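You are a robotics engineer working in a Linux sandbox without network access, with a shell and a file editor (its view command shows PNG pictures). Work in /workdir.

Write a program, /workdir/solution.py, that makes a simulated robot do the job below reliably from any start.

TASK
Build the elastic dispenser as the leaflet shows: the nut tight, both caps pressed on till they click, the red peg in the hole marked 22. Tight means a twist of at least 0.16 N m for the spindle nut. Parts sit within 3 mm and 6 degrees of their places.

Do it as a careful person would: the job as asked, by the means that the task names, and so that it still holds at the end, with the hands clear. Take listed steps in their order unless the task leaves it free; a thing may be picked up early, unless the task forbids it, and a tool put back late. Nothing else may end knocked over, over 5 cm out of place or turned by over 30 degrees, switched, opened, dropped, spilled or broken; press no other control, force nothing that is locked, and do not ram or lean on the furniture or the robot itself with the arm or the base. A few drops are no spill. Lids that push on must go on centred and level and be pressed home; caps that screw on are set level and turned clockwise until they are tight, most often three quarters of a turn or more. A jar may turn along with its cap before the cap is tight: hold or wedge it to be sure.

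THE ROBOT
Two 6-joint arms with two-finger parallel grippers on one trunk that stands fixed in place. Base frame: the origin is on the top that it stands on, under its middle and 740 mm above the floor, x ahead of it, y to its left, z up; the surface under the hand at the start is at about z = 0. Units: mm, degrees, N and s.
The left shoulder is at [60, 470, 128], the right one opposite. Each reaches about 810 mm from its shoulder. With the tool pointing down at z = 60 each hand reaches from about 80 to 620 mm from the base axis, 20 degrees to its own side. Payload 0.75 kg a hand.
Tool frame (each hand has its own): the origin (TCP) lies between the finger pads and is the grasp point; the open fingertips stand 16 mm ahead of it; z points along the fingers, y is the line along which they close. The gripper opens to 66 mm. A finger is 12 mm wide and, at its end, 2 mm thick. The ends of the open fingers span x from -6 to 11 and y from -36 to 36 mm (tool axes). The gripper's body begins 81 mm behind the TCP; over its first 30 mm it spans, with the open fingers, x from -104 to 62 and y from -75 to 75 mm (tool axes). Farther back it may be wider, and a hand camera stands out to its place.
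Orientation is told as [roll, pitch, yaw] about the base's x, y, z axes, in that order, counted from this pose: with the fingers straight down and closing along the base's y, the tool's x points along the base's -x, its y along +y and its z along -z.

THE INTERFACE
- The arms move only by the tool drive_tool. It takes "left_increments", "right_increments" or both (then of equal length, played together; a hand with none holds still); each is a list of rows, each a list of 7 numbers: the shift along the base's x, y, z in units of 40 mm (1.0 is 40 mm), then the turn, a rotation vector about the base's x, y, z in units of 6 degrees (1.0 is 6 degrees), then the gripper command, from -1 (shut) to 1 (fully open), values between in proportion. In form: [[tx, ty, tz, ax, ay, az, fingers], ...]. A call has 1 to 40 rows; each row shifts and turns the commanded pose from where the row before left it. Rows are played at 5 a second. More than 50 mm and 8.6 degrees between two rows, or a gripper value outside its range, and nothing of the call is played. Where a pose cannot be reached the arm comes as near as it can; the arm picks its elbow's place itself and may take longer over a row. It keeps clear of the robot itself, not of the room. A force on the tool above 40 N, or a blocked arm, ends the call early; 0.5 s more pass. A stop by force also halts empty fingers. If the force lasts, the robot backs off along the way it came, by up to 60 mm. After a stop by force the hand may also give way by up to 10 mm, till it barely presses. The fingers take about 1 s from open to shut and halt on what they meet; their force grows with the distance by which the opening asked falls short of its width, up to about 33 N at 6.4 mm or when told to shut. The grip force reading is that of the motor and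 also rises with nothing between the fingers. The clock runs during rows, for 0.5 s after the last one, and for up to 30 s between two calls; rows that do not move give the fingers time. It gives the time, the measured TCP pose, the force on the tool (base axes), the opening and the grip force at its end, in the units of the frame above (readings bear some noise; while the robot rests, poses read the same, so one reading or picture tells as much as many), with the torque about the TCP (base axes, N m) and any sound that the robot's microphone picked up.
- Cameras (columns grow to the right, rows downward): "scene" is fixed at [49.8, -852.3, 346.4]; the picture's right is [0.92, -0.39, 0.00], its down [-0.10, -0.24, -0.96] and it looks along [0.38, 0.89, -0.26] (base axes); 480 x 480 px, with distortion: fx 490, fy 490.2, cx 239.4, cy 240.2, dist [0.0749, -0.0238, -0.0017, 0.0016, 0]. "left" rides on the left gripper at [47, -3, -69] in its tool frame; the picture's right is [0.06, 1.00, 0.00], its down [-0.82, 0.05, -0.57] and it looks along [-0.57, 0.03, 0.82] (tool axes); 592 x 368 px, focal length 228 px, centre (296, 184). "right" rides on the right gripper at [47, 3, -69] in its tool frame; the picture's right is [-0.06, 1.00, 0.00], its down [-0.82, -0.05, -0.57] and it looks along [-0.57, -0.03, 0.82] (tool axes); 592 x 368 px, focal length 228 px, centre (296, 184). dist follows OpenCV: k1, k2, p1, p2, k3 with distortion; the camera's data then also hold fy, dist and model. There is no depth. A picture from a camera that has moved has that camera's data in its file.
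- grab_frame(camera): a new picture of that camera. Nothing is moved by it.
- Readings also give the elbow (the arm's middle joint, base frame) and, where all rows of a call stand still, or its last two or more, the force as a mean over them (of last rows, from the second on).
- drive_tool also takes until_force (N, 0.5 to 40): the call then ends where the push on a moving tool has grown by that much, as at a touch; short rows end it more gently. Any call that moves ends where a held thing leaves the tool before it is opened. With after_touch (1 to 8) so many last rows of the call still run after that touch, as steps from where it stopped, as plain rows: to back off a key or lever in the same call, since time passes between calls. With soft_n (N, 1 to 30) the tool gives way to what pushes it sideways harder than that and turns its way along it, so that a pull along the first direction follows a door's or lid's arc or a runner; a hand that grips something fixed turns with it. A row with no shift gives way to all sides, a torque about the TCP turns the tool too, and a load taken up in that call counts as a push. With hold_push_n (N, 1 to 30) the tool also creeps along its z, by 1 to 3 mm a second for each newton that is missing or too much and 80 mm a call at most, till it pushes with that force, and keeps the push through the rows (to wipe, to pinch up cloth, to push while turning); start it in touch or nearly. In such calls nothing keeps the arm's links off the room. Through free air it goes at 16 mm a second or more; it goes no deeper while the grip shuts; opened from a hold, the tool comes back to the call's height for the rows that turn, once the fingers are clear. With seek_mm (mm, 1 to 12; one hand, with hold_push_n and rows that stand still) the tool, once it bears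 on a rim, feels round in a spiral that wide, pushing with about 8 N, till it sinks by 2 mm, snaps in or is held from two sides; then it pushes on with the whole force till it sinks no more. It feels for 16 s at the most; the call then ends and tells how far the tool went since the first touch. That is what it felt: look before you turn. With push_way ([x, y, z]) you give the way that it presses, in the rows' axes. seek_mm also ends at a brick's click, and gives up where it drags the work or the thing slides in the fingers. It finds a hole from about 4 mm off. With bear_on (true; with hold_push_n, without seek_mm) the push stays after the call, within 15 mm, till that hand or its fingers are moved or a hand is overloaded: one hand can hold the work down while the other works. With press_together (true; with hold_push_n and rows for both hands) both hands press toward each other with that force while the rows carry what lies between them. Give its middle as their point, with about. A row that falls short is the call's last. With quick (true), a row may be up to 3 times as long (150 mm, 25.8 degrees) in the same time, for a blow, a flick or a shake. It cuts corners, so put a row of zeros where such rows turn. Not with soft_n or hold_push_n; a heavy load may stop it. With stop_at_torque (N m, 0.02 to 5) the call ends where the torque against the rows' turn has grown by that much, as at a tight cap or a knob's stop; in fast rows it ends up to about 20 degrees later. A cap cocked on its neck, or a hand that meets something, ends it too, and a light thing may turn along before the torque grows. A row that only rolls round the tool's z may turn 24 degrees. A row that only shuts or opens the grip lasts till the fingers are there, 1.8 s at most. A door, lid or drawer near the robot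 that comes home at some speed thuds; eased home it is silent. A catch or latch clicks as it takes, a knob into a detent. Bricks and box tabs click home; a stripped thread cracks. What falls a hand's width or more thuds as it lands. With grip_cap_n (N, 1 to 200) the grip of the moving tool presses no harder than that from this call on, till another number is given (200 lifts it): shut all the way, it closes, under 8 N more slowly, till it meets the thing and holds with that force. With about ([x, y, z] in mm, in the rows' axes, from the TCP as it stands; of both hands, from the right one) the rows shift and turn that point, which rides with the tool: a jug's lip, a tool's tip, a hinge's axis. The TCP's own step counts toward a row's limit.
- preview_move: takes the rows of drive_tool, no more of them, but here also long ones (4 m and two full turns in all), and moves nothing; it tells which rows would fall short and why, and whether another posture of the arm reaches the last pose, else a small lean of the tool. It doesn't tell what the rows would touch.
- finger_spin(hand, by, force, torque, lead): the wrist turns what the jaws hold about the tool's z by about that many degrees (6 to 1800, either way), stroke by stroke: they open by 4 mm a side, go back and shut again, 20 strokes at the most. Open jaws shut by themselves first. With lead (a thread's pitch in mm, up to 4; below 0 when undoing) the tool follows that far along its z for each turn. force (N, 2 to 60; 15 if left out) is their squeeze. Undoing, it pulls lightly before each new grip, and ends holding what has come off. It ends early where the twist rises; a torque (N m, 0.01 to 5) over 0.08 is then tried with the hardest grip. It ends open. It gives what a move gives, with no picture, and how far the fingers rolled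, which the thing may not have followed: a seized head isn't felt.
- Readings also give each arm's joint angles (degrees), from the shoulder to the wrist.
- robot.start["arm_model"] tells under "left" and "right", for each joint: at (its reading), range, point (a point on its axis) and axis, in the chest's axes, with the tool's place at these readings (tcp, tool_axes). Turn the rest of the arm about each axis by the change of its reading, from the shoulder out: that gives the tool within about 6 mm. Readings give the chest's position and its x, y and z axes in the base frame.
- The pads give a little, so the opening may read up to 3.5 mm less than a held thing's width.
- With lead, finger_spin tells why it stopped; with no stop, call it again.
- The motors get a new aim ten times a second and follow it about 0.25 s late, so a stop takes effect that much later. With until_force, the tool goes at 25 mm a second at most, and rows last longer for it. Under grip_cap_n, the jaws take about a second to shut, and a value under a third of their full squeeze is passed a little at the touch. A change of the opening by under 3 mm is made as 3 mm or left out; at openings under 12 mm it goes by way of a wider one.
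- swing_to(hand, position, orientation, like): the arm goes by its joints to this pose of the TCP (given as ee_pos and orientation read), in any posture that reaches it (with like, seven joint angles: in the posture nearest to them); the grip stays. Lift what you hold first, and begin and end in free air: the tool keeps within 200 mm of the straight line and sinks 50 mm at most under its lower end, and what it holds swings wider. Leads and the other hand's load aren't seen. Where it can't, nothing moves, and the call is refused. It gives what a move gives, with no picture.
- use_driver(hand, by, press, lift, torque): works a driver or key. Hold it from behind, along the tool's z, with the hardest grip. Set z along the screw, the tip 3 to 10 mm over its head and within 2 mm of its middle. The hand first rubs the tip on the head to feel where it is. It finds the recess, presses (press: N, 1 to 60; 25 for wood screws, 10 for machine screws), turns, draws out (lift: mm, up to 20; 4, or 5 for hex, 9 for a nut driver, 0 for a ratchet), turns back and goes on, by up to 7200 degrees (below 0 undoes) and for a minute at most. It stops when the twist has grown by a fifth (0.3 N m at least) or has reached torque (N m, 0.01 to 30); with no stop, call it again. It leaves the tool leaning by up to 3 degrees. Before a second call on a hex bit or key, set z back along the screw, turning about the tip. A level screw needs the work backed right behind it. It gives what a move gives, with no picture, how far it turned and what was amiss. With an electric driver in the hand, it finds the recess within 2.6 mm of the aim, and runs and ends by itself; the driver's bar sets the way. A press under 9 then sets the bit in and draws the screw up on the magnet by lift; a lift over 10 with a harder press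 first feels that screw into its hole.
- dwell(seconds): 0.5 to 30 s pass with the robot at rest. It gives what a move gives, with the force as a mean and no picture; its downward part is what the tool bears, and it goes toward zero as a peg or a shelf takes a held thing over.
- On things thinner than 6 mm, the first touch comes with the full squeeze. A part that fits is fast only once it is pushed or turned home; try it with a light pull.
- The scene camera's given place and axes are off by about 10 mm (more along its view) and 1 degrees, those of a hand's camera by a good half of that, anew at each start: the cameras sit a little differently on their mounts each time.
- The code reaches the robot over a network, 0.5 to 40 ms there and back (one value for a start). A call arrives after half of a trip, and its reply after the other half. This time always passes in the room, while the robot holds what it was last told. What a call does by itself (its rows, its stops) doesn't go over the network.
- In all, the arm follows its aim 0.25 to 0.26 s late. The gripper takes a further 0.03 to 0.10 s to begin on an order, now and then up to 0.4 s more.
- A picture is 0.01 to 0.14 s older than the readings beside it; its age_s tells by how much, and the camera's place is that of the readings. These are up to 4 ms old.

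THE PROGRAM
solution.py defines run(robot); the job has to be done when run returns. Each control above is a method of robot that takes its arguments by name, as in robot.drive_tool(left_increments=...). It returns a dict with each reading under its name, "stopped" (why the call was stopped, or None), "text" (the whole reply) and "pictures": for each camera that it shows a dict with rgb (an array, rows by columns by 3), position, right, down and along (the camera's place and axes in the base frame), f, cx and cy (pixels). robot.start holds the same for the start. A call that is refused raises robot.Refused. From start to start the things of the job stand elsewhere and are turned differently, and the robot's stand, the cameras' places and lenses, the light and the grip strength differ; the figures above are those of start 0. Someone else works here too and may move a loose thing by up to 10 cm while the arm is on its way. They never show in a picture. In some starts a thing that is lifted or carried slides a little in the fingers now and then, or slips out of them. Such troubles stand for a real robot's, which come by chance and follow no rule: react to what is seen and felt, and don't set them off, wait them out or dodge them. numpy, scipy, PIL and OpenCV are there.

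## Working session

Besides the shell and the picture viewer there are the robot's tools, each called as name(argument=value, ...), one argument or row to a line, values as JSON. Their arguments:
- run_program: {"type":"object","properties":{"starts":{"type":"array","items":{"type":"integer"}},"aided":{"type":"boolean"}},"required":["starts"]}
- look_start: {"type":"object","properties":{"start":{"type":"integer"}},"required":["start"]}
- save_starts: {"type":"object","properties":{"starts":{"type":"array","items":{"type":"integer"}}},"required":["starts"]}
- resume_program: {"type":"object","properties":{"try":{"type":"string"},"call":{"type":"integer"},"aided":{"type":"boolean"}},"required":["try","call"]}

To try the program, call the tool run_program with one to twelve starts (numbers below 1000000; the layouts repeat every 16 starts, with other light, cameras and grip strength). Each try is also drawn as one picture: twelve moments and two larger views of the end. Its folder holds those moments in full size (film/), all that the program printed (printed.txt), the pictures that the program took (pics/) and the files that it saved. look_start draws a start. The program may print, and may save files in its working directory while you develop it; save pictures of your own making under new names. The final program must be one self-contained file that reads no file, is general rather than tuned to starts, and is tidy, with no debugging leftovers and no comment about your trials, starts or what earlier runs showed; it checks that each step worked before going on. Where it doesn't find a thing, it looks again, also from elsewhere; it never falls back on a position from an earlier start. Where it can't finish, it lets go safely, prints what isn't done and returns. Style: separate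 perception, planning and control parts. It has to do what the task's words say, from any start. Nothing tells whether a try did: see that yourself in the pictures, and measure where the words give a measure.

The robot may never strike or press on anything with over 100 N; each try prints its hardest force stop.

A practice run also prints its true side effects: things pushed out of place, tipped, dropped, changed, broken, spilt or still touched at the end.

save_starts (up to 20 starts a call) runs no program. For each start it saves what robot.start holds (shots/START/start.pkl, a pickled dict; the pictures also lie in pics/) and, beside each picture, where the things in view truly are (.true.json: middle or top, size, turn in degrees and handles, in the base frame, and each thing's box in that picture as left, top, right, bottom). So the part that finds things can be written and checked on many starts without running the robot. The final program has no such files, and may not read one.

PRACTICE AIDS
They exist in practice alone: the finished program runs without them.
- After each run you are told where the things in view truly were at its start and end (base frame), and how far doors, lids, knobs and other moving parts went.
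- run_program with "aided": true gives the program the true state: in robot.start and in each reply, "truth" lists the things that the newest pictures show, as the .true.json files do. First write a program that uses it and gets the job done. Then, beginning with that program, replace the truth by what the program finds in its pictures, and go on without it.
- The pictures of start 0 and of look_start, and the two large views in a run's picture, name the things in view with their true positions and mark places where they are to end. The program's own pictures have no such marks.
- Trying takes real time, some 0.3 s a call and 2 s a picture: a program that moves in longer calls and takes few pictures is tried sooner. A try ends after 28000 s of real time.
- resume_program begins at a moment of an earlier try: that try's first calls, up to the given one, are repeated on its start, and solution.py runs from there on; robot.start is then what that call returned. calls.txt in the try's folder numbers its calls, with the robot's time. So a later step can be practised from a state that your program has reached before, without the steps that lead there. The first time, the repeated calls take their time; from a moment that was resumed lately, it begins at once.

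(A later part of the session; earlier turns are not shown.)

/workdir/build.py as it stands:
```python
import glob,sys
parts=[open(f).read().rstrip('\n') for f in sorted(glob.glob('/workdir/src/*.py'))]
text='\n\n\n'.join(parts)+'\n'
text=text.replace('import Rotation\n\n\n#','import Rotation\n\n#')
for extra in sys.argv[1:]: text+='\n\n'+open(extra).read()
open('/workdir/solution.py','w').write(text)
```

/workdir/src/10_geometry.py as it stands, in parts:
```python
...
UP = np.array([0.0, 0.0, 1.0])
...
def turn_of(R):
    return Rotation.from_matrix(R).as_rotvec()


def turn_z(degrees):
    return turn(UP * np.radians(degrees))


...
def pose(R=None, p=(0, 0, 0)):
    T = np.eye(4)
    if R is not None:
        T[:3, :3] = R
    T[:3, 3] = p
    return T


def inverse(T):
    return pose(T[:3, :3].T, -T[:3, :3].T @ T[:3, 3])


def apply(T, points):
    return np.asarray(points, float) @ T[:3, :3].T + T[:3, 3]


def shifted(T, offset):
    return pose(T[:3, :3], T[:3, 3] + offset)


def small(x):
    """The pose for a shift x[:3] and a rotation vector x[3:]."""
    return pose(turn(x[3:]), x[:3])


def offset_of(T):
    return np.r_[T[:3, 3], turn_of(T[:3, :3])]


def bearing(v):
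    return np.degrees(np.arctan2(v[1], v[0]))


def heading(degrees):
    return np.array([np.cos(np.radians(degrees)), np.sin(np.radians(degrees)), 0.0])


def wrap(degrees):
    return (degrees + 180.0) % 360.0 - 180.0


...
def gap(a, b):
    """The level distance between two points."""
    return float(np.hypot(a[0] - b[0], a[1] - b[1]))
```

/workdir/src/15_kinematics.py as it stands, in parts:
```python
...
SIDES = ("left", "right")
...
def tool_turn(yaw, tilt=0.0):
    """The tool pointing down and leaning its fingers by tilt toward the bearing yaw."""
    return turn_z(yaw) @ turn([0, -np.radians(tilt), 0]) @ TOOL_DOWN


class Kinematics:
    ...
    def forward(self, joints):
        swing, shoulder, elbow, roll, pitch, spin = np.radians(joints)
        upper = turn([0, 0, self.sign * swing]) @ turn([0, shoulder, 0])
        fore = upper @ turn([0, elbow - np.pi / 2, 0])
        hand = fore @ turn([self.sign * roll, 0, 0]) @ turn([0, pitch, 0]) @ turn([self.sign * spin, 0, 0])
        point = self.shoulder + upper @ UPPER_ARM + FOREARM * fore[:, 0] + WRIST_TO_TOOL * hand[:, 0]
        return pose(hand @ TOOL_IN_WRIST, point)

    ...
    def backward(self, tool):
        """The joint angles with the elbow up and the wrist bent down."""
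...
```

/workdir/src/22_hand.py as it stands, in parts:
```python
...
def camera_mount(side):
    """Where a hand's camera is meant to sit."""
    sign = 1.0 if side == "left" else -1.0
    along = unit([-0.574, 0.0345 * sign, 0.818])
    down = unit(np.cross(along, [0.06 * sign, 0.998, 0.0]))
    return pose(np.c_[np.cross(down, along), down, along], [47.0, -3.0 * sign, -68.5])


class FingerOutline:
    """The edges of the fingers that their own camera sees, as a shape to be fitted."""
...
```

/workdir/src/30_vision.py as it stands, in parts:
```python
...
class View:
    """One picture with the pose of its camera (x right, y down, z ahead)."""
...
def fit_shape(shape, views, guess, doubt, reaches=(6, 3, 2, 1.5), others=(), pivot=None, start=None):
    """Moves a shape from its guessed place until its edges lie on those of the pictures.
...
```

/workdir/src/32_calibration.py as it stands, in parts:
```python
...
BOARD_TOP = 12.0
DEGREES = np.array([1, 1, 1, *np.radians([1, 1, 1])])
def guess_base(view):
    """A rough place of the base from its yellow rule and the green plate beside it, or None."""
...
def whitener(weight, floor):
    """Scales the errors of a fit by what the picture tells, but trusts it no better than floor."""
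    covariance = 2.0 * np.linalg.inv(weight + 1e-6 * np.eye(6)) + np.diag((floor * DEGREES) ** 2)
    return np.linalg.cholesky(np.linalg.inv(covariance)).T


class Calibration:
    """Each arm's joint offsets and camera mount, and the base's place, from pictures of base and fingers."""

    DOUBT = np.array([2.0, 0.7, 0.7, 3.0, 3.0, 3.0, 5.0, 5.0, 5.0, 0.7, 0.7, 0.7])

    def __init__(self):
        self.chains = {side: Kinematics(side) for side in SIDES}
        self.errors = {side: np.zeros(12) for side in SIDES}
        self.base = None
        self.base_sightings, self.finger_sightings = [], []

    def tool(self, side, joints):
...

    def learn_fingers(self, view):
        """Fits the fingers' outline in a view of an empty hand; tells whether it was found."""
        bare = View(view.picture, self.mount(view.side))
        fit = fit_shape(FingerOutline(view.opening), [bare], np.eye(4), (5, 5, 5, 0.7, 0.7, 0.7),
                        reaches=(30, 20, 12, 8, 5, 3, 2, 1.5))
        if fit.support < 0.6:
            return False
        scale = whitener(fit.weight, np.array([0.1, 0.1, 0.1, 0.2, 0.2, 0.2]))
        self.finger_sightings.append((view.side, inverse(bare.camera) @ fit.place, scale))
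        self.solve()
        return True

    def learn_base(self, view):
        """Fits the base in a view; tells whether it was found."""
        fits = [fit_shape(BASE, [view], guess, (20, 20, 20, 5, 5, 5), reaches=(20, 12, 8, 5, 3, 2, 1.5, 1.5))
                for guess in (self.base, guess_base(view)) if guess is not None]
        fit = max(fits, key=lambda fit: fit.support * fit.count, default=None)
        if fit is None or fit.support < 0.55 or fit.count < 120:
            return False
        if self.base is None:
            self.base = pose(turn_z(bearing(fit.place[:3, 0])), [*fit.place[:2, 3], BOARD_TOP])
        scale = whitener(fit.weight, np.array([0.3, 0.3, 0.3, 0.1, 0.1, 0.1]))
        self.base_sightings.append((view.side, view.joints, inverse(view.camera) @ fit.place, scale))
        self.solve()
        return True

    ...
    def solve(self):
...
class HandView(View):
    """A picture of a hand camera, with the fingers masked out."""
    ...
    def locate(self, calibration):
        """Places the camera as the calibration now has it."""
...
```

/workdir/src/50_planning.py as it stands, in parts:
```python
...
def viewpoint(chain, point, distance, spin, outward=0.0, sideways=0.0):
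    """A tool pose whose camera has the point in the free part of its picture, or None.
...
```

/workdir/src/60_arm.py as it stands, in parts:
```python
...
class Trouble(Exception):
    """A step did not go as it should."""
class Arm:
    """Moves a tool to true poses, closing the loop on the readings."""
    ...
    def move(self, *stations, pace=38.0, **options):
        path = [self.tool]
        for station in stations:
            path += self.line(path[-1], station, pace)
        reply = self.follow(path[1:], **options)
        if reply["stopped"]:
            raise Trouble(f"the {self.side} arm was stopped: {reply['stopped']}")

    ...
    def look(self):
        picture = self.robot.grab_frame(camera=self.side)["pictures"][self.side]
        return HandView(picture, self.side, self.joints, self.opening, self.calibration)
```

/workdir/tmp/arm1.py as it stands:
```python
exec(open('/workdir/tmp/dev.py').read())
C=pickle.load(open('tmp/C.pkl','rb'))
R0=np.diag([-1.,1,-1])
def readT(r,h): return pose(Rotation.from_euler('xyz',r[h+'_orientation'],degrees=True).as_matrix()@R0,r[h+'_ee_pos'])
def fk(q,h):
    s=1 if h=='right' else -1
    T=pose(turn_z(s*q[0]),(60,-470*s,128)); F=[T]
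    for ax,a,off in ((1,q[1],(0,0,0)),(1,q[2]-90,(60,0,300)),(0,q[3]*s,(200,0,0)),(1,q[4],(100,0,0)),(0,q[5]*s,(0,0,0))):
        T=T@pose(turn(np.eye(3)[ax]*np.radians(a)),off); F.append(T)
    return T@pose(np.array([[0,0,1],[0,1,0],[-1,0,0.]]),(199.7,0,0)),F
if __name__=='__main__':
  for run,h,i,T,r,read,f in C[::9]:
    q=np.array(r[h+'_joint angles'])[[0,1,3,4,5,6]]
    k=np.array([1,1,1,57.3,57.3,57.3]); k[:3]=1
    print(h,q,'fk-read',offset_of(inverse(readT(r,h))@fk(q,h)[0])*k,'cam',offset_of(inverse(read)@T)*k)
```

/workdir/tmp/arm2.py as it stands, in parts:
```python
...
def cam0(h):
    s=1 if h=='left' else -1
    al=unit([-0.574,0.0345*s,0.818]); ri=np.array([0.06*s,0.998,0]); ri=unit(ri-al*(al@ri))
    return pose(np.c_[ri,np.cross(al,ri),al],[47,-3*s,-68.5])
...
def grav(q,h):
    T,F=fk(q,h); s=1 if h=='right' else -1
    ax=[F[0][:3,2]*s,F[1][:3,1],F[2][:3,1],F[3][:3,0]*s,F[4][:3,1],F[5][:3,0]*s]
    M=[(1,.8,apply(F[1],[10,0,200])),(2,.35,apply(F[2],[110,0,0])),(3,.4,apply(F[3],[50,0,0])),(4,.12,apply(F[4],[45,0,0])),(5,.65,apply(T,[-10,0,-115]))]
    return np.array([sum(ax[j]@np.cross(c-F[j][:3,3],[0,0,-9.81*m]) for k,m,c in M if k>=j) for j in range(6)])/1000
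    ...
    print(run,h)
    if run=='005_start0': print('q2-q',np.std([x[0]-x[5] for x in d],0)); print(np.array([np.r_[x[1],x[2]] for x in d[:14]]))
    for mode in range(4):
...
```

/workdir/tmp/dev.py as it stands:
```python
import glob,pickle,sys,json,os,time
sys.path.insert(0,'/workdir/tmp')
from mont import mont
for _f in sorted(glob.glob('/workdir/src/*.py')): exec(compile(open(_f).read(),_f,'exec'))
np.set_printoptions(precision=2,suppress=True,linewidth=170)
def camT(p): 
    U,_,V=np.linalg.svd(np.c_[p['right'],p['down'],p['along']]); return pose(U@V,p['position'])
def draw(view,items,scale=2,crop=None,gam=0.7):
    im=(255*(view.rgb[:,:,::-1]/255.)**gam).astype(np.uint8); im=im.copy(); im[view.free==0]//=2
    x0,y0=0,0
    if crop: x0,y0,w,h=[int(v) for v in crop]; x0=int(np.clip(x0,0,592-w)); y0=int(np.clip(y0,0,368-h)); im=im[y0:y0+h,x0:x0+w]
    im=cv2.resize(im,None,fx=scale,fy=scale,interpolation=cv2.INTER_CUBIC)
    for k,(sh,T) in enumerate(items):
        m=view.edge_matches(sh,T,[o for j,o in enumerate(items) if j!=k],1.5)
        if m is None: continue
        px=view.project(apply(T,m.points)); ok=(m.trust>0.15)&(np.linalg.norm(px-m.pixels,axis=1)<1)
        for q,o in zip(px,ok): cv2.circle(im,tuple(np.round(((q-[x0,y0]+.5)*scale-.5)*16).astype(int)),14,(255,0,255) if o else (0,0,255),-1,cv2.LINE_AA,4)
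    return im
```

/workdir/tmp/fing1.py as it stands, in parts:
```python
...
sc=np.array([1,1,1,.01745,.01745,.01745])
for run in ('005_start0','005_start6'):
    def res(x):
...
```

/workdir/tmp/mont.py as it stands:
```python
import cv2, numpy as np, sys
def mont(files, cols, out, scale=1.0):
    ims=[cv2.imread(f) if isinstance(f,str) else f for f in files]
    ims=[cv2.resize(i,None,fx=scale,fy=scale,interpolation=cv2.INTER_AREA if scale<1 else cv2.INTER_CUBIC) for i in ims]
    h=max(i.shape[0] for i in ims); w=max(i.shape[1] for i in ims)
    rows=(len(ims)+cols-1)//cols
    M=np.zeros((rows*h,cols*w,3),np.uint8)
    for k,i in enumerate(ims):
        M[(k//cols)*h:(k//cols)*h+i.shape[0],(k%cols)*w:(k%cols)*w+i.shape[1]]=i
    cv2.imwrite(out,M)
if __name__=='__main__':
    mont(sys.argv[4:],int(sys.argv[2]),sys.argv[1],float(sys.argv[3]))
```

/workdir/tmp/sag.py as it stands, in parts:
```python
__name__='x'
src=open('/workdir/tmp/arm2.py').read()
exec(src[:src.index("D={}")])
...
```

run_program(
  starts=[0,7],
  aided=true,
)

```text
start 0: the program ran to its end; ended at 153 s after 59 calls; force stops 0; side effects: none; picture: runs/008_start0/film.png
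truly, at the start (base frame, mm): dispenser base middle [354.0, 21.0, 49.0], turned -90.0 degrees; brake washer middle [494.0, 156.0, 23.0], turned -90.0 degrees; reel turntable middle [203.0, 261.0, 33.0], turned 77.0 degrees; elastic roll middle [498.0, 324.0, 29.0], turned -114.0 degrees; reel cover middle [456.0, -335.0, 22.0], turned 14.0 degrees; guide roller middle [486.0, -175.0, 24.0], turned -4.0 degrees; guide roller middle [426.0, 208.0, 24.0], turned -87.0 degrees; guide roller middle [478.0, -132.0, 24.0], turned -94.0 degrees; bridge plate middle [255.0, -233.0, 27.0], turned -90.0 degrees; length peg middle [529.0, 70.0, 30.0], turned -141.0 degrees; spindle nut middle [378.0, -206.0, 20.0], turned -179.0 degrees; pin cap middle [312.0, -338.0, 21.0], turned 111.0 degrees; pin cap middle [320.0, -242.0, 21.0], turned -32.0 degrees; dispenser kit board middle [479.0, 21.0, 14.0], turned -90.0 degrees; red scrunchie middle [360.0, 464.0, 14.0], its own corners [[337.0, 480.0, 14.0], [340.0, 444.0, 13.0], [384.0, 446.0, 13.0], [383.0, 480.0, 14.0]], 71% lying open; dispenser leaflet middle [662.0, 20.0, 145.0], turned -90.0 degrees
truly, at the end (base frame, mm): dispenser base middle [354.0, 21.0, 49.0], turned -90.0 degrees; brake washer middle [494.0, 156.0, 23.0], turned -90.0 degrees; reel turntable middle [203.0, 261.0, 33.0], turned 77.0 degrees; elastic roll middle [498.0, 324.0, 29.0], turned -114.0 degrees; reel cover middle [456.0, -335.0, 22.0], turned 14.0 degrees; guide roller middle [486.0, -175.0, 24.0], turned -4.0 degrees; guide roller middle [426.0, 208.0, 24.0], turned -87.0 degrees; guide roller middle [478.0, -132.0, 24.0], turned -94.0 degrees; bridge plate middle [255.0, -233.0, 27.0], turned -90.0 degrees; length peg middle [529.0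, 70.0, 30.0], turned -141.0 degrees; spindle nut middle [378.0, -206.0, 20.0], turned -179.0 degrees; pin cap middle [312.0, -338.0, 21.0], turned 111.0 degrees; pin cap middle [320.0, -242.0, 21.0], turned -32.0 degrees; teal scrunchie middle [235.0, -408.0, 14.0], its own corners [[222.0, -383.0, 15.0], [211.0, -425.0, 13.0], [255.0, -428.0, 13.0], [248.0, -382.0, 14.0]], 71% lying open; small dish middle [235.0, -450.0, 5.0], turned -90.0 degrees; brown hair claw middle [235.0, -492.0, 19.0], turned -82.0 degrees
right [True, True, True, True, True, True, True, True] [-0.   -0.45  0.2  -4.21 -4.17 -1.39  0.49  1.81 -3.22  0.99  0.95 -1.02]
left [True, True, True, True, True, True, True, True] [-2.12 -0.47  0.21  2.58  2.21  1.7  -3.27  4.16  4.1  -0.25 -0.47  0.04]
[355.43  26.38  12.  ] -88.5455397457328 [ 4.1  5.2  7.5  3.7  7.9  4.3  3.5  2.9  3.2  2.2  2.1  1.8 15.   7.3  3.5 21. ]

start 7: the program ran to its end; ended at 151 s after 59 calls; force stops 0; side effects: none; picture: runs/008_start7/film.png
truly, at the start (base frame, mm): dispenser base middle [329.0, 16.0, 49.0], turned 91.0 degrees; brake washer middle [480.0, 161.0, 23.0], turned -88.0 degrees; reel turntable middle [233.0, 268.0, 33.0], turned 111.0 degrees; elastic roll middle [382.0, 358.0, 29.0], turned 20.0 degrees; reel cover middle [446.0, -299.0, 22.0], turned -151.0 degrees; guide roller middle [402.0, 213.0, 24.0], turned 45.0 degrees; guide roller middle [485.0, 243.0, 24.0], turned -84.0 degrees; guide roller middle [526.0, -23.0, 24.0], turned 20.0 degrees; bridge plate middle [260.0, -239.0, 27.0], turned -88.0 degrees; length peg middle [533.0, -179.0, 30.0], turned -162.0 degrees; spindle nut middle [350.0, -180.0, 20.0], turned -88.0 degrees; pin cap middle [348.0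, -336.0, 21.0], turned -95.0 degrees; pin cap middle [310.0, -315.0, 21.0], turned -131.0 degrees; dispenser kit board middle [471.0, 25.0, 14.0], turned -88.0 degrees; dispenser leaflet middle [654.0, 33.0, 145.0], turned -88.0 degrees; teal scrunchie middle [235.0, -408.0, 14.0], its own corners [[222.0, -383.0, 15.0], [211.0, -425.0, 13.0], [255.0, -428.0, 13.0], [248.0, -382.0, 14.0]], 71% lying open
truly, at the end (base frame, mm): dispenser base middle [329.0, 16.0, 49.0], turned 91.0 degrees; brake washer middle [480.0, 161.0, 23.0], turned -88.0 degrees; reel turntable middle [233.0, 268.0, 33.0], turned 111.0 degrees; elastic roll middle [382.0, 358.0, 29.0], turned 20.0 degrees; reel cover middle [446.0, -299.0, 22.0], turned -151.0 degrees; guide roller middle [402.0, 213.0, 24.0], turned 45.0 degrees; guide roller middle [485.0, 243.0, 24.0], turned -84.0 degrees; guide roller middle [526.0, -23.0, 24.0], turned 20.0 degrees; bridge plate middle [260.0, -239.0, 27.0], turned -88.0 degrees; length peg middle [533.0, -179.0, 30.0], turned -162.0 degrees; spindle nut middle [350.0, -180.0, 20.0], turned -88.0 degrees; pin cap middle [348.0, -336.0, 21.0], turned -95.0 degrees; pin cap middle [310.0, -315.0, 21.0], turned -131.0 degrees; teal scrunchie middle [235.0, -408.0, 14.0], its own corners [[222.0, -383.0, 15.0], [211.0, -425.0, 13.0], [255.0, -428.0, 13.0], [248.0, -382.0, 14.0]], 71% lying open; brown hair claw middle [235.0, -492.0, 19.0], turned -82.0 degrees; small dish middle [235.0, -450.0, 5.0], turned -90.0 degrees
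right [True, True, True, True, True, True, True, True] [-0.   -0.86  0.44  3.32 -2.44  3.53  0.64 -2.49 -6.62  0.47 -0.89  0.16]
left [True, True, True, True, True, True, True, True] [ -1.31  -0.27   0.35   2.32  -2.27  -4.72   0.64   1.04 -13.81   0.64  -0.27   0.47]
[341.01  18.8   12.  ] 91.42218897210161 [ 3.3  4.3  3.7  3.4  6.2  4.1  2.7  0.5  3.2  2.9  2.5  2.1 25.8 12.1  2.1 18.5]
```

```bash
cd /workdir; export OMP_NUM_THREADS=1 OPENBLAS_NUM_THREADS=1; cat > tmp/c1.py <<'E'
exec(open('/workdir/tmp/dev.py').read())
ims=[]
for run in ('008_start0','008_start7'):
    LOG,err,base,tr=pickle.load(open(f'runs/{run}/log.pkl','rb'))
    cal=Calibration()
    for tag,side,q,w,p,t in LOG:
        if tag in('cal','fing'):
            v=View(p,camera_mount(side))
            fit=fit_shape(FingerOutline(w),[v],np.eye(4),(5,5,5,.7,.7,.7),reaches=(30,20,12,8,5,3,2,1.5))
            m=inverse(fit.place)@v.camera
            print(side,tag,w,round(fit.support,2),offset_of(inverse(camera_mount(side))@m)/DEGREES,fit.spread/DEGREES)
            if tag=='fing': ims.append(draw(v,[(FingerOutline(w),fit.place)],2,(150,100,300,200)))
mont(ims,2,'tmp/m.png')
E
python tmp/c1.py
```

```text
right cal 65.9 0.87 [-1.54  0.02 -0.75  0.35  1.21 -1.45] [0.08 0.08 0.2  0.27 0.24 0.17]
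right cal 65.9 0.91 [ 8.83 -0.81  2.45  0.43 -1.4   0.71] [0.08 0.08 0.2  0.26 0.25 0.16]
right cal 65.9 1.0 [  3.65   2.69 -10.17   0.34  -0.08  -0.45] [0.08 0.08 0.19 0.24 0.25 0.16]
right cal 65.9 0.88 [-1.59  0.05 -0.72  0.38  1.23 -1.47] [0.07 0.08 0.2  0.27 0.24 0.17]
right fing 21.8 0.91 [ 0.11 -0.24  1.41  0.28  1.24 -1.62] [0.21 0.09 0.54 0.3  0.31 0.39]
right cal 65.6 0.86 [  3.5    2.68 -10.38   0.29   0.01  -0.45] [0.08 0.09 0.21 0.25 0.28 0.2 ]
right cal 65.6 0.93 [  3.61   2.78 -10.39   0.36  -0.05  -0.46] [0.08 0.09 0.22 0.25 0.29 0.18]
left cal 65.9 0.94 [-4.1   4.32  3.59 -0.24 -0.13  0.01] [0.06 0.08 0.16 0.22 0.21 0.12]
left cal 65.9 0.73 [-4.17  4.45  3.53 -0.17 -0.09  0.01] [0.08 0.09 0.23 0.28 0.25 0.15]
left cal 65.9 0.94 [-4.1   4.39  3.58 -0.21 -0.13 -0.02] [0.06 0.07 0.16 0.22 0.22 0.13]
left cal 65.9 0.81 [ 0.95  1.28 13.19 -0.22 -1.27  0.78] [0.05 0.07 0.16 0.23 0.21 0.12]
left fing 21.8 0.89 [-0.86  1.16 14.88 -0.13 -1.37  0.94] [0.13 0.06 0.39 0.23 0.23 0.23]
left cal 65.9 0.91 [-3.97  4.35  3.61 -0.24 -0.22 -0.01] [0.06 0.07 0.16 0.21 0.22 0.13]
left cal 65.9 0.97 [-4.04  4.37  3.63 -0.2  -0.18 -0.01] [0.06 0.07 0.16 0.21 0.21 0.12]
right cal 66.0 0.95 [ 6.03 -4.91 -1.57  0.01 -2.24  1.36] [0.09 0.1  0.22 0.29 0.28 0.21]
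right cal 66.0 0.95 [ 5.95 -4.78 -1.58  0.11 -2.18  1.37] [0.09 0.1  0.21 0.3  0.27 0.21]
right cal 66.0 0.98 [  0.24  -1.82 -13.1    0.04  -0.75  -0.13] [0.09 0.1  0.2  0.26 0.28 0.2 ]
right cal 66.0 0.87 [-5.39 -4.49 -2.93 -0.11  0.82 -1.42] [0.08 0.1  0.21 0.28 0.27 0.21]
right fing 22.4 0.95 [-3.57 -4.67  0.82 -0.06  0.82 -1.64] [0.22 0.1  0.53 0.32 0.38 0.51]
right cal 66.0 0.94 [  0.1   -1.91 -13.07   0.    -0.66  -0.11] [0.09 0.1  0.21 0.28 0.29 0.21]
right cal 66.0 0.97 [  0.21  -1.8  -13.13   0.05  -0.74  -0.14] [0.09 0.1  0.2  0.26 0.28 0.21]
left cal 66.0 0.99 [ -0.15   0.94 -14.01   0.62   0.04   0.49] [0.08 0.09 0.2  0.25 0.27 0.19]
left cal 66.0 0.94 [-5.69 -2.23 -2.49  0.65  1.44 -0.78] [0.09 0.09 0.21 0.28 0.27 0.19]
left cal 66.0 1.0 [ -0.16   0.88 -14.04   0.57   0.05   0.5 ] [0.08 0.09 0.2  0.25 0.27 0.19]
left cal 66.0 0.9 [ 5.09 -1.71 -3.77  0.57 -1.27  1.73] [0.09 0.09 0.22 0.3  0.27 0.2 ]
left fing 22.4 0.86 [ 2.43 -2.89  0.12 -0.04 -0.73  1.56] [0.22 0.1  0.55 0.33 0.35 0.49]
left cal 65.7 1.0 [ -0.18   0.85 -13.82   0.58   0.05   0.5 ] [0.08 0.09 0.2  0.25 0.27 0.19]
left cal 65.7 1.0 [ -0.24   0.98 -13.87   0.66   0.09   0.51] [0.08 0.09 0.21 0.25 0.27 0.19]
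```

View /workdir/tmp/m.png

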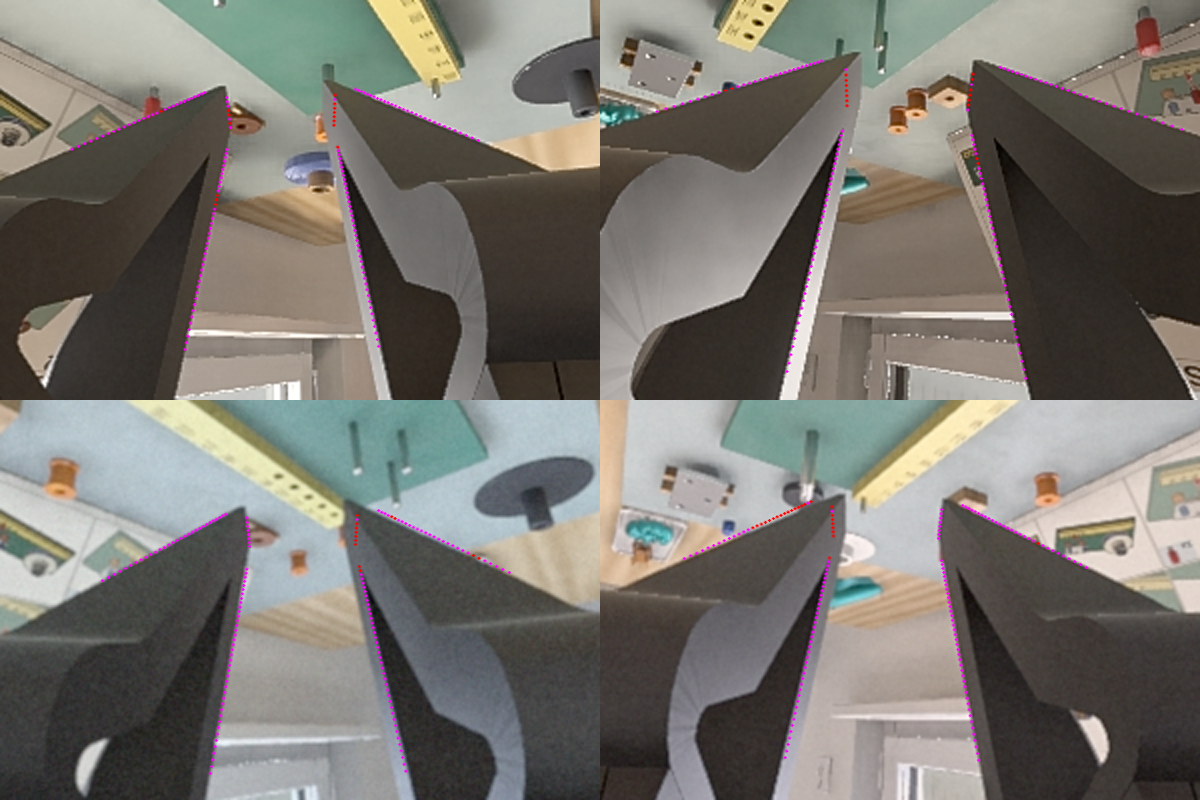

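```bash
cd /workdir; export OMP_NUM_THREADS=1 OPENBLAS_NUM_THREADS=1; cat > tmp/c2.py <<'E'
exec(open('/workdir/tmp/dev.py').read())
ims=[]
for run in ('008_start0','008_start7'):
    LOG,err,base,tr=pickle.load(open(f'runs/{run}/log.pkl','rb'))
    for s in SIDES:
        P=[p for tag,side,q,w,p,t in LOG if tag=='cal' and side==s]
        p=dict(P[0],rgb=np.median([x['rgb'] for x in P],0)); v=View(p,camera_mount(s)); fs=[]
        t0=time.time()
        for z in(-10,0,10):
            fit=fit_shape(FingerOutline(65.9),[v],np.eye(4),(5,5,5,.7,.7,.7),reaches=(30,20,12,8,5,3,2,1.5),start=pose(p=z*v.camera[:3,2]))
            m=inverse(fit.place)@v.camera; fs.append(fit)
            print(s,z,round(fit.support,2),offset_of(inverse(camera_mount(s))@m)/DEGREES)
        print(time.time()-t0)
        ims.append(draw(v,[(FingerOutline(65.9),max(fs,key=lambda f:f.support).place)],2,(150,100,300,200)))
mont(ims,2,'tmp/m.png')
E
python tmp/c2.py
```

```text
left -10 1.0 [-4.02  4.36  3.69 -0.19 -0.18 -0.01]
left 0 1.0 [-4.02  4.36  3.69 -0.19 -0.18 -0.01]
left 10 1.0 [-4.02  4.36  3.69 -0.19 -0.18 -0.01]
0.12620091438293457
right -10 0.9 [-1.8   0.06 -0.62  0.42  1.31 -1.49]
right 0 0.9 [-1.8   0.06 -0.62  0.42  1.31 -1.49]
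right 10 1.0 [  3.7    2.86 -10.49   0.4   -0.09  -0.45]
0.12458419799804688
left -10 1.0 [  0.03   0.92 -13.98   0.61  -0.05   0.49]
left 0 1.0 [  0.03   0.92 -13.98   0.61  -0.05   0.49]
left 10 1.0 [  0.03   0.92 -13.98   0.61  -0.05   0.49]
0.1228477954864502
right -10 1.0 [  0.21  -1.92 -12.86   0.01  -0.73  -0.13]
right 0 1.0 [  0.21  -1.92 -12.86   0.01  -0.73  -0.13]
right 10 1.0 [  0.21  -1.92 -12.86   0.01  -0.73  -0.13]
0.1270434856414795
```

View /workdir/tmp/m.png

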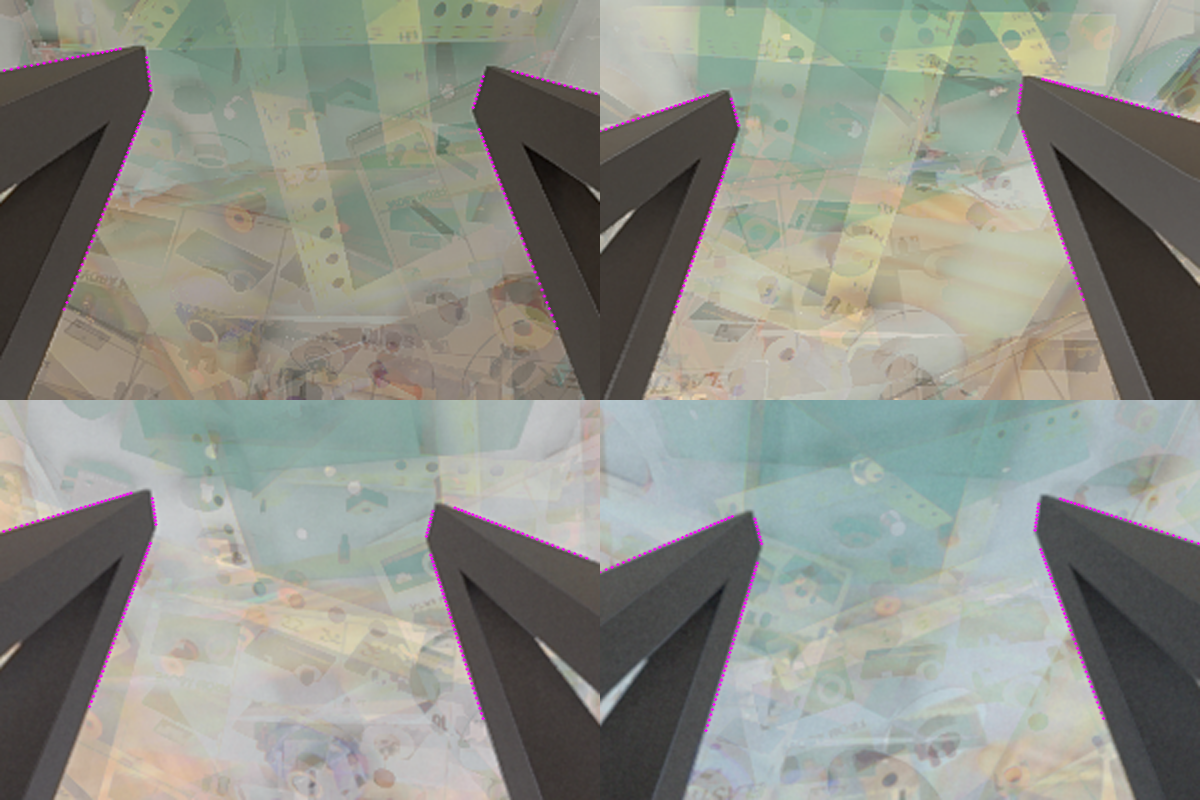

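```bash
cd /workdir; export OMP_NUM_THREADS=1 OPENBLAS_NUM_THREADS=1; python - <<'E'
p='/workdir/src/32_calibration.py'; s=open(p).read()
a=s.index('    def learn_fingers'); b=s.index('    def learn_base')
s=s[:a]+'''    def learn(self, views):
        """Learns from views of the base by one empty, open hand; tells whether they were enough."""
        if not self.learn_fingers(views):
            return False
        left = [view for view in views if not self.learn_base(view)]
        left = [view for view in left if not self.learn_base(view)]
        misfits = [np.linalg.norm(misfit) for misfit in self.misfits()[0]]
        return len(views) - len(left) >= 4 and np.percentile(misfits, 75) < 9

    def learn_fingers(self, views):
        """Fits the fingers' outline; in the median of the pictures only they stay sharp."""
        side = views[0].side
        median = View(dict(views[0].picture, rgb=np.median([view.rgb for view in views], 0)), camera_mount(side))
        fits = [fit_shape(FingerOutline(views[0].opening), [median], np.eye(4), (5, 5, 8, 0.7, 0.7, 0.7),
                          reaches=(20, 12, 8, 5, 3, 2, 1.5), start=pose(p=median.camera[:3, :3] @ (across, 0, along)))
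                for across in (-5, 0, 5) for along in (-12, 0, 12)]
        fit = max(fits, key=lambda fit: fit.support)
        if fit.support < 0.85:
            return False
        scale = whitener(fit.weight, np.array([0.1, 0.1, 0.1, 0.15, 0.15, 0.15]))
        self.finger_sightings.append((side, inverse(median.camera) @ fit.place, scale))
        self.solve()
        return True

'''+s[b:]
s=s.replace('''        """Fits the base in a view; tells whether it was found."""
''','''        """Fits the base in a view; tells whether it was found."""
        view.locate(self)
''')
s=s.replace("[2.0, 0.7, 0.7, 3.0, 3.0, 3.0, 5.0, 5.0, 5.0, 0.7, 0.7, 0.7]","[2.0, 0.5, 0.5, 3.0, 3.0, 3.0, 4.0, 4.0, 9.0, 0.6, 0.6, 0.6]")
open(p,'w').write(s)
E
cat >> tmp/dev.py <<'E'
def recal(run):
    LOG,err,base,tr=pickle.load(open(f'/workdir/runs/{run}/log.pkl','rb'))
    cal=Calibration(); ok=[]
    for s in ('right','left'):
        ok.append(cal.learn([HandView(p,side,q,w,cal) for tag,side,q,w,p,t in LOG if tag=='cal' and side==s]))
    return cal,ok,LOG,tr
E
cat > tmp/c3.py <<'E'
exec(open('/workdir/tmp/dev.py').read())
for run in sys.argv[1:]:
    t0=time.time(); cal,ok,LOG,tr=recal(run)
    b=[t for t in tr if t['name']=='dispenser base'][0]
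    print(run,ok,cal.base[:2,3]-b['centre'][:2],round(wrap(bearing(cal.base[:3,0])-b['yaw']),2),np.array([np.linalg.norm(m) for m in sum(cal.misfits(),[])]).round(1),round(time.time()-t0,1))
    for s in SIDES: print('   ',cal.errors[s])
E
python tmp/c3.py 008_start0 008_start7
```

```text
008_start0 [np.True_, np.True_] [-1.21  3.38] 1.28 [1.  0.7 1.6 2.7 0.9 1.4 3.6 2.6 3.6 1.8 1.4 1.6 1.  1. ] 10.8
    [-1.76 -0.37  0.1   2.59  2.25  1.74 -3.69  4.19  3.82 -0.28 -0.35 -0.05]
    [  2.57   0.15   0.08  -4.09  -3.81  -2.69   3.15   2.66 -10.37   0.33   0.18  -0.4 ]
008_start7 [np.True_, np.True_] [10.96  1.74] 0.48 [1.7 1.2 2.7 2.5 4.3 2.4 2.1 0.7 2.3 2.4 2.8 1.7 1.  0.6] 11.8
    [ -1.14  -0.11   0.17   2.32  -2.2   -4.54   0.37   0.96 -14.28   0.58  -0.22   0.46]
    [ -1.35  -0.23   0.13   3.37  -2.04   3.35   0.02  -2.21 -12.81  -0.12  -0.62  -0.12]
```

```bash
cd /workdir; export OMP_NUM_THREADS=1 OPENBLAS_NUM_THREADS=1; cat > tmp/c4.py <<'E'
exec(open('/workdir/tmp/dev.py').read())
for run in sys.argv[1:]:
    cal,ok,LOG,tr=recal(run); self=cal
    b=[t for t in tr if t['name']=='dispenser base'][0]; place=np.r_[b['centre'][:2],b['yaw']]
    for wt in (1e-3,3):
        def residuals(x):
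            self.errors = {side: x[12 * k:12 * k + 12] for k, side in enumerate(SIDES)}
            self.base = pose(turn_z(x[26]), [x[24], x[25], BOARD_TOP])
            base, fingers = self.misfits()
            return np.concatenate(base+fingers + [x[:24] / np.tile(self.DOUBT, 2), wt * (x[24:] - place)])
        s=least_squares(residuals,np.r_[np.zeros(24),place]); C=np.sqrt(np.diag(np.linalg.inv(s.jac.T@s.jac)))
        print(2*s.cost,s.x[24:]-place,C[24:]); print(s.x[:12],s.x[12:24],C[:12],sep='\n')
    print(np.array([q for side,q,*_ in cal.base_sightings]).round(0))
E
python tmp/c4.py 008_start7
```

```text
85.51677962430024 [10.97  1.75  0.47] [0.76 0.53 0.12]
[ -1.14  -0.11   0.17   2.32  -2.2   -4.54   0.38   0.97 -14.28   0.58  -0.22   0.46]
[ -1.35  -0.24   0.14   3.37  -2.05   3.34   0.03  -2.22 -12.78  -0.11  -0.63  -0.12]
[0.08 0.13 0.17 0.05 0.1  0.25 0.32 0.17 0.26 0.05 0.14 0.17]
262.3305445914558 [1.7  0.42 0.29] [0.31 0.28 0.11]
[ -0.24  -0.7    0.99   2.44  -2.38  -3.94   0.18   0.98 -14.55   0.49  -0.15   0.44]
[ -0.64  -1.21   1.55   3.54  -2.44   4.02   0.3   -2.22 -13.04  -0.22  -0.74  -0.1 ]
[0.05 0.1  0.13 0.05 0.09 0.24 0.32 0.17 0.25 0.05 0.14 0.17]
[[  61.   14.   67.   -1.   85.   60.]
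 [  72.   12.   85.  -20.   69.  141.]
 [  45.   18.   86.   23.   72.   40.]
 [  61.   -6.  109.   -3.   46.   -2.]
 [  52.    8.   95.   14.   61. -137.]
 [  77.   23.   74.  -27.   83.  -33.]
 [  61.   15.   67.   -1.   84.   59.]
 [  71.    5.   93.  -18.   68.  149.]
 [  42.   11.   96.   25.   70.   42.]
 [  58.  -14.  116.   -0.   45.    2.]
 [  49.    0.  103.   16.   59. -131.]
 [  76.   16.   84.  -26.   80.  -21.]]
```

```bash
cd /workdir; export OMP_NUM_THREADS=1 OPENBLAS_NUM_THREADS=1; cat > tmp/c5.py <<'E'
__name__='x'
src=open('/workdir/tmp/arm2.py').read()
exec(src[:src.index("D={}")])
D={}
for run,h,i,T,r,read,f in C: D.setdefault((run,h),[]).append((Kinematics(h).backward(readT(r,h)),T))
sc=DEGREES
for run in ('005_start0','005_start6'):
  for mode in range(3):
    def res(x):
        o=[]
        for j,h in enumerate(('left','right')):
            y=x[12*j:]; K=Kinematics(h)
            for q,T in D[run,h]:
                P=pose(turn_z(x[26]),(345+x[24],x[25],0))@pose(None,(-345,0,0))@shifted(K.forward(q+y[:6]+(mode>1)*x[33:39]*grav(q,h)),(mode==1)*x[27+3*j:][:3])@cam0(h)@small(y[6:12]*sc)
                o+=list(offset_of(inverse(T@pose(None,(0,0,170)))@P@pose(None,(0,0,170)))*[1,1,1,57.3*3,57.3*3,57.3*3])
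        return np.r_[o,x/np.r_[([3]*6+[4]*3+[.6]*3)*2,50,50,10,[5]*6,[1]*6]*.4]
    s=least_squares(res,np.zeros(39),loss='soft_l1'); print(run,mode,round(s.cost,1),s.x[:6],s.x[12:18],s.x[24:])
E
python tmp/c5.py; python - <<'E'
import pickle
for k in range(16):
    s=pickle.load(open(f'/workdir/shots/{k}/start.pkl','rb')); print(k,s['chest position'],s['chest axes'][0],end='; ')
E
```

```text
005_start0 0 27.4 [-2.19 -0.09 -0.18  2.88  2.29  0.81] [ 2.36  0.17 -0.01 -4.01 -3.81 -2.9 ] [-1.06 -3.17 -0.99  0.    0.    0.    0.    0.    0.    0.    0.    0.    0.    0.    0.  ]
005_start0 1 27.3 [-2.07 -0.09 -0.18  2.88  2.28  0.84] [ 2.31  0.18  0.02 -4.01 -3.85 -2.87] [-0.83 -2.74 -0.9   0.73  0.24  0.11 -0.74 -0.26  0.46  0.    0.    0.    0.    0.    0.  ]
005_start0 2 26.3 [-2.24 -0.07  1.37  2.88  2.37  0.8 ] [ 2.37  0.26  1.48 -4.01 -3.75 -2.92] [-1.27 -3.4  -1.02  0.   -0.   -0.    0.    0.    0.   -0.   -0.01 -0.44  0.26  0.46  0.16]
005_start6 0 18.8 [-0.19  0.11 -0.04 -0.63 -1.06 -0.15] [-0.85 -0.1  -0.23  2.81 -1.82  0.93] [-5.48 -2.76  0.09  0.    0.    0.    0.    0.    0.    0.    0.    0.    0.    0.    0.  ]
005_start6 1 16.6 [ 0.05  0.18 -0.1  -0.62 -1.09  0.06] [-0.59 -0.04 -0.35  2.81 -1.8   1.19] [-3.88 -2.84  0.1  -0.12  1.66  0.33  0.08 -1.69 -0.74  0.    0.    0.    0.    0.    0.  ]
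005_start6 2 18.7 [-0.17  0.02  0.28 -0.62 -1.05 -0.14] [-0.82 -0.16  0.09  2.81 -1.82  0.95] [-5.23 -2.81  0.08 -0.    0.    0.   -0.   -0.    0.   -0.    0.01 -0.08  0.04  0.14  0.29]
0 [0.1, 0.2, 127.9] [1.0, -0.0002, 0.0]; 1 [-0.0, 0.0, 127.9] [1.0, -0.0002, 0.0]; 2 [0.0, -0.0, 127.9] [1.0, -0.0002, 0.0]; 3 [0.1, -0.0, 127.9] [1.0, 0.0, 0.0]; 4 [0.1, 0.1, 128.0] [1.0, -0.0002, 0.0]; 5 [-0.1, 0.1, 127.9] [1.0, 0.0, 0.0]; 6 [-0.0, 0.1, 128.1] [1.0, -0.0002, 0.0]; 7 [-0.2, 0.1, 128.0] [1.0, -0.0002, 0.0]; 8 [-0.2, -0.0, 127.9] [1.0, -0.0002, 0.0]; 9 [-0.1, 0.0, 128.1] [1.0, -0.0002, 0.0]; 10 [-0.1, 0.1, 128.0] [1.0, -0.0002, 0.0]; 11 [0.0, -0.0, 128.1] [1.0, 0.0, 0.0]; 12 [0.1, -0.0, 128.0] [1.0, -0.0002, 0.0]; 13 [-0.2, 0.2, 127.8] [1.0, 0.0, 0.0]; 14 [-0.1, -0.1, 128.0] [1.0, -0.0002, 0.0]; 15 [0.2, -0.0, 127.9] [1.0, -0.0002, 0.0]; 
```

```bash
cd /workdir; cat > src/70_job.py <<'E'
# ----------------------------------------------------------------------------
# Control: the job
# ----------------------------------------------------------------------------

WORK_MIDDLE = np.array([345.0, 0.0, 25.0])
# Distance, spin, outward and sideways lean, and the aim's shift toward the arm.
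CALIBRATION_LOOKS = ((260, -130, 20, -10, 30), (200, -60, 15, 20, 70), (300, 0, 35, 0, 0),
                     (240, 120, 25, 10, 40), (220, 45, 10, -20, 60))


class Job:
    def __init__(self, robot):
        self.calibration = Calibration()
        readings = dict(robot.start)
        self.arms = {side: Arm(robot, side, self.calibration, readings) for side in SIDES}

    def park(self, arm):
        sign = arm.chain.sign
        arm.move(pose(tool_turn(30 * sign), (190, -390 * sign, 260)))

    def first_sight_of_base(self, arm):
        for shift, distance in ((0, 320), (-110, 340), (110, 340)):
            tool = viewpoint(arm.chain, WORK_MIDDLE + (0, shift, 0), distance, -58 * arm.chain.sign, 10)
            if tool is not None:
                arm.move(tool)
                view = arm.look()
                guess = guess_base(view)
                if guess is not None:
                    return view, guess
        raise Trouble("the base was not found")

    def calibrate(self, arm):
        sign = arm.chain.sign
        view, guess = self.first_sight_of_base(arm)
        views, middle = [view], guess[:3, 3] + 15 * UP
        for distance, spin, outward, sideways, nearer in CALIBRATION_LOOKS:
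            aim = middle + nearer * heading(bearing(arm.chain.shoulder - middle))
            tool = viewpoint(arm.chain, aim, distance, sign * spin, outward, sign * sideways)
            if tool is not None:
                arm.move(tool)
                views.append(arm.look())
        return self.calibration.learn(views)
E
cat > tmp/x_log.py <<'E'
import pickle,time
np.set_printoptions(precision=2,suppress=True,linewidth=170)
LOG=[]; TAG=['cal']; TRUTH={}
def _look(self):
    g=self.robot.grab_frame(camera=self.side); p=g['pictures'][self.side]
    LOG.append((TAG[0],self.side,self.joints,self.opening,{k:p[k] for k in('rgb','f','cx','cy')},g.get('truth')))
    return HandView(p,self.side,self.joints,self.opening,self.calibration)
Arm.look=_look
def truth_of(n):
    import json,glob
    T=[]
    for f in glob.glob(f'/workdir/shots/{n%16}/pics/*.true.json'):
        for t in json.load(open(f))['things']:
            if not any(t['name']==u['name'] and t['centre']==u['centre'] for u in T): T.append(t)
    return T
def start_no():
    import os; return int(os.getcwd().split('start')[-1].split('_')[0])
E
cat > tmp/x_parts.py <<'E'
def run(robot):
    job=Job(robot); cal=job.calibration; A=job.arms; tr=truth_of(start_no())
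    job.park(A['left']); print(job.calibrate(A['right'])); job.park(A['right']); print(job.calibrate(A['left']))
    b=[t for t in tr if t['name']=='dispenser base'][0]; G=cal.base@inverse(pose(turn_z(b['yaw']),[*b['centre'][:2],12]))
    for side,names in (('left',('brake washer','reel turntable','elastic roll','length peg')),('right',('reel cover','spindle nut','pin cap','bridge plate','guide roller'))):
        a=A[side]
        for n in names:
            t=min([t for t in tr if t['name']==n],key=lambda t:gap(t['centre'],a.chain.shoulder)); p=apply(G,t['centre']); TAG[0]=n
            d=190 if t['size'][0]>80 else 135
            for spin,o,dd in ((0,0,d),(0,42,d+15),(100,25,d+10),(-100,25,d+10)):
                T=viewpoint(a.chain,p,dd,spin,o)
                if T is None or (spin and p[0]>480): continue
                u=a.tool; a.move(shifted(u,UP*max(0,130-u[2,3])),shifted(T,UP*max(0,130-T[2,3])),T)
                if spin==0 and o==0:
                    out=[]
                    for k in range(7):
                        e=T[:3,3]-a.tool[:3,3]; out.append(f'{np.linalg.norm(e[:2]):.1f}/{e[2]:.1f}/{np.degrees(np.linalg.norm(turn_of(T[:3,:3]@a.tool[:3,:3].T))):.1f}')
                        a.move(T,pace=8)
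                    print(n[:9],*out)
                a.look()
        a.move(shifted(a.tool,UP*60)); job.park(a)
    pickle.dump((LOG,cal.errors,cal.base,tr),open('log.pkl','wb'))
E
python build.py tmp/x_log.py tmp/x_parts.py; python -c "import solution"
```

```text
(no output)
```

run_program(
  starts=[0],
)

```text
start 0: the program ran to its end; ended at 295 s after 152 calls; force stops 0; side effects: none; picture: runs/009_start0/film.png
truly, at the start (base frame, mm): dispenser base middle [354.0, 21.0, 49.0], turned -90.0 degrees; brake washer middle [494.0, 156.0, 23.0], turned -90.0 degrees; reel turntable middle [203.0, 261.0, 33.0], turned 77.0 degrees; elastic roll middle [498.0, 324.0, 29.0], turned -114.0 degrees; reel cover middle [456.0, -335.0, 22.0], turned 14.0 degrees; guide roller middle [486.0, -175.0, 24.0], turned -4.0 degrees; guide roller middle [426.0, 208.0, 24.0], turned -87.0 degrees; guide roller middle [478.0, -132.0, 24.0], turned -94.0 degrees; bridge plate middle [255.0, -233.0, 27.0], turned -90.0 degrees; length peg middle [529.0, 70.0, 30.0], turned -141.0 degrees; spindle nut middle [378.0, -206.0, 20.0], turned -179.0 degrees; pin cap middle [312.0, -338.0, 21.0], turned 111.0 degrees; pin cap middle [320.0, -242.0, 21.0], turned -32.0 degrees; dispenser kit board middle [479.0, 21.0, 14.0], turned -90.0 degrees; red scrunchie middle [360.0, 464.0, 14.0], its own corners [[337.0, 480.0, 14.0], [340.0, 444.0, 13.0], [384.0, 446.0, 13.0], [383.0, 480.0, 14.0]], 71% lying open; dispenser leaflet middle [662.0, 20.0, 145.0], turned -90.0 degrees
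truly, at the end (base frame, mm): dispenser base middle [354.0, 21.0, 49.0], turned -90.0 degrees; brake washer middle [494.0, 156.0, 23.0], turned -90.0 degrees; reel turntable middle [203.0, 261.0, 33.0], turned 77.0 degrees; elastic roll middle [498.0, 324.0, 29.0], turned -114.0 degrees; reel cover middle [456.0, -335.0, 22.0], turned 14.0 degrees; guide roller middle [486.0, -175.0, 24.0], turned -4.0 degrees; guide roller middle [426.0, 208.0, 24.0], turned -87.0 degrees; guide roller middle [478.0, -132.0, 24.0], turned -94.0 degrees; bridge plate middle [255.0, -233.0, 27.0], turned -90.0 degrees; length peg middle [529.0, 70.0, 30.0], turned -141.0 degrees; spindle nut middle [378.0, -206.0, 20.0], turned -179.0 degrees; pin cap middle [312.0, -338.0, 21.0], turned 111.0 degrees; pin cap middle [320.0, -242.0, 21.0], turned -32.0 degrees; teal scrunchie middle [235.0, -408.0, 14.0], its own corners [[222.0, -383.0, 15.0], [211.0, -425.0, 13.0], [255.0, -428.0, 13.0], [248.0, -382.0, 14.0]], 71% lying open; brown hair claw middle [235.0, -492.0, 19.0], turned -82.0 degrees; small dish middle [235.0, -450.0, 5.0], turned -90.0 degrees
True
True
brake was 3.8/3.6/1.1 0.9/-0.2/0.5 1.2/-0.4/0.2 1.6/2.9/0.5 2.8/2.0/0.4 1.1/-0.4/0.4 0.7/-0.3/0.3
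reel turn 2.0/-3.1/1.1 0.5/0.5/0.3 1.4/0.0/0.3 1.8/0.0/0.3 1.5/-0.6/0.3 0.8/1.4/0.5 1.5/-0.9/0.3
elastic r 3.0/6.8/1.9 0.6/3.1/0.7 1.0/-0.0/0.4 1.8/0.2/0.1 0.6/-1.0/0.1 1.4/-0.2/0.4 0.2/-2.1/0.2
length pe 2.7/10.0/0.7 1.3/-1.1/0.2 0.9/-0.1/0.2 2.7/1.5/0.7 1.8/-3.8/0.6 1.2/-0.5/0.3 1.9/3.3/0.6
reel cove 2.4/8.8/1.0 1.2/2.9/0.5 0.4/-0.3/0.2 0.5/0.2/0.5 1.5/-0.7/0.2 0.9/-1.2/0.4 1.1/-0.5/0.2
spindle n 2.4/5.2/2.2 0.7/2.3/0.7 0.6/0.0/0.4 0.6/-2.1/0.3 1.2/0.2/0.3 0.3/0.5/0.1 0.1/0.1/0.2
pin cap 0.5/1.2/1.1 0.3/3.7/0.8 0.6/0.8/0.4 1.0/-0.4/0.3 0.5/0.1/0.2 1.4/0.7/0.3 0.9/0.4/0.2
bridge pl 2.6/4.0/1.2 0.1/-0.0/0.2 0.4/1.1/0.3 1.5/0.1/0.3 0.5/0.0/0.2 1.0/-0.0/0.3 0.2/-0.1/0.1
guide rol 2.2/10.1/2.1 1.3/5.6/0.7 0.4/1.4/0.2 0.9/-1.1/0.1 1.3/-1.5/0.2 2.2/-5.3/0.7 2.3/-2.3/0.4
```

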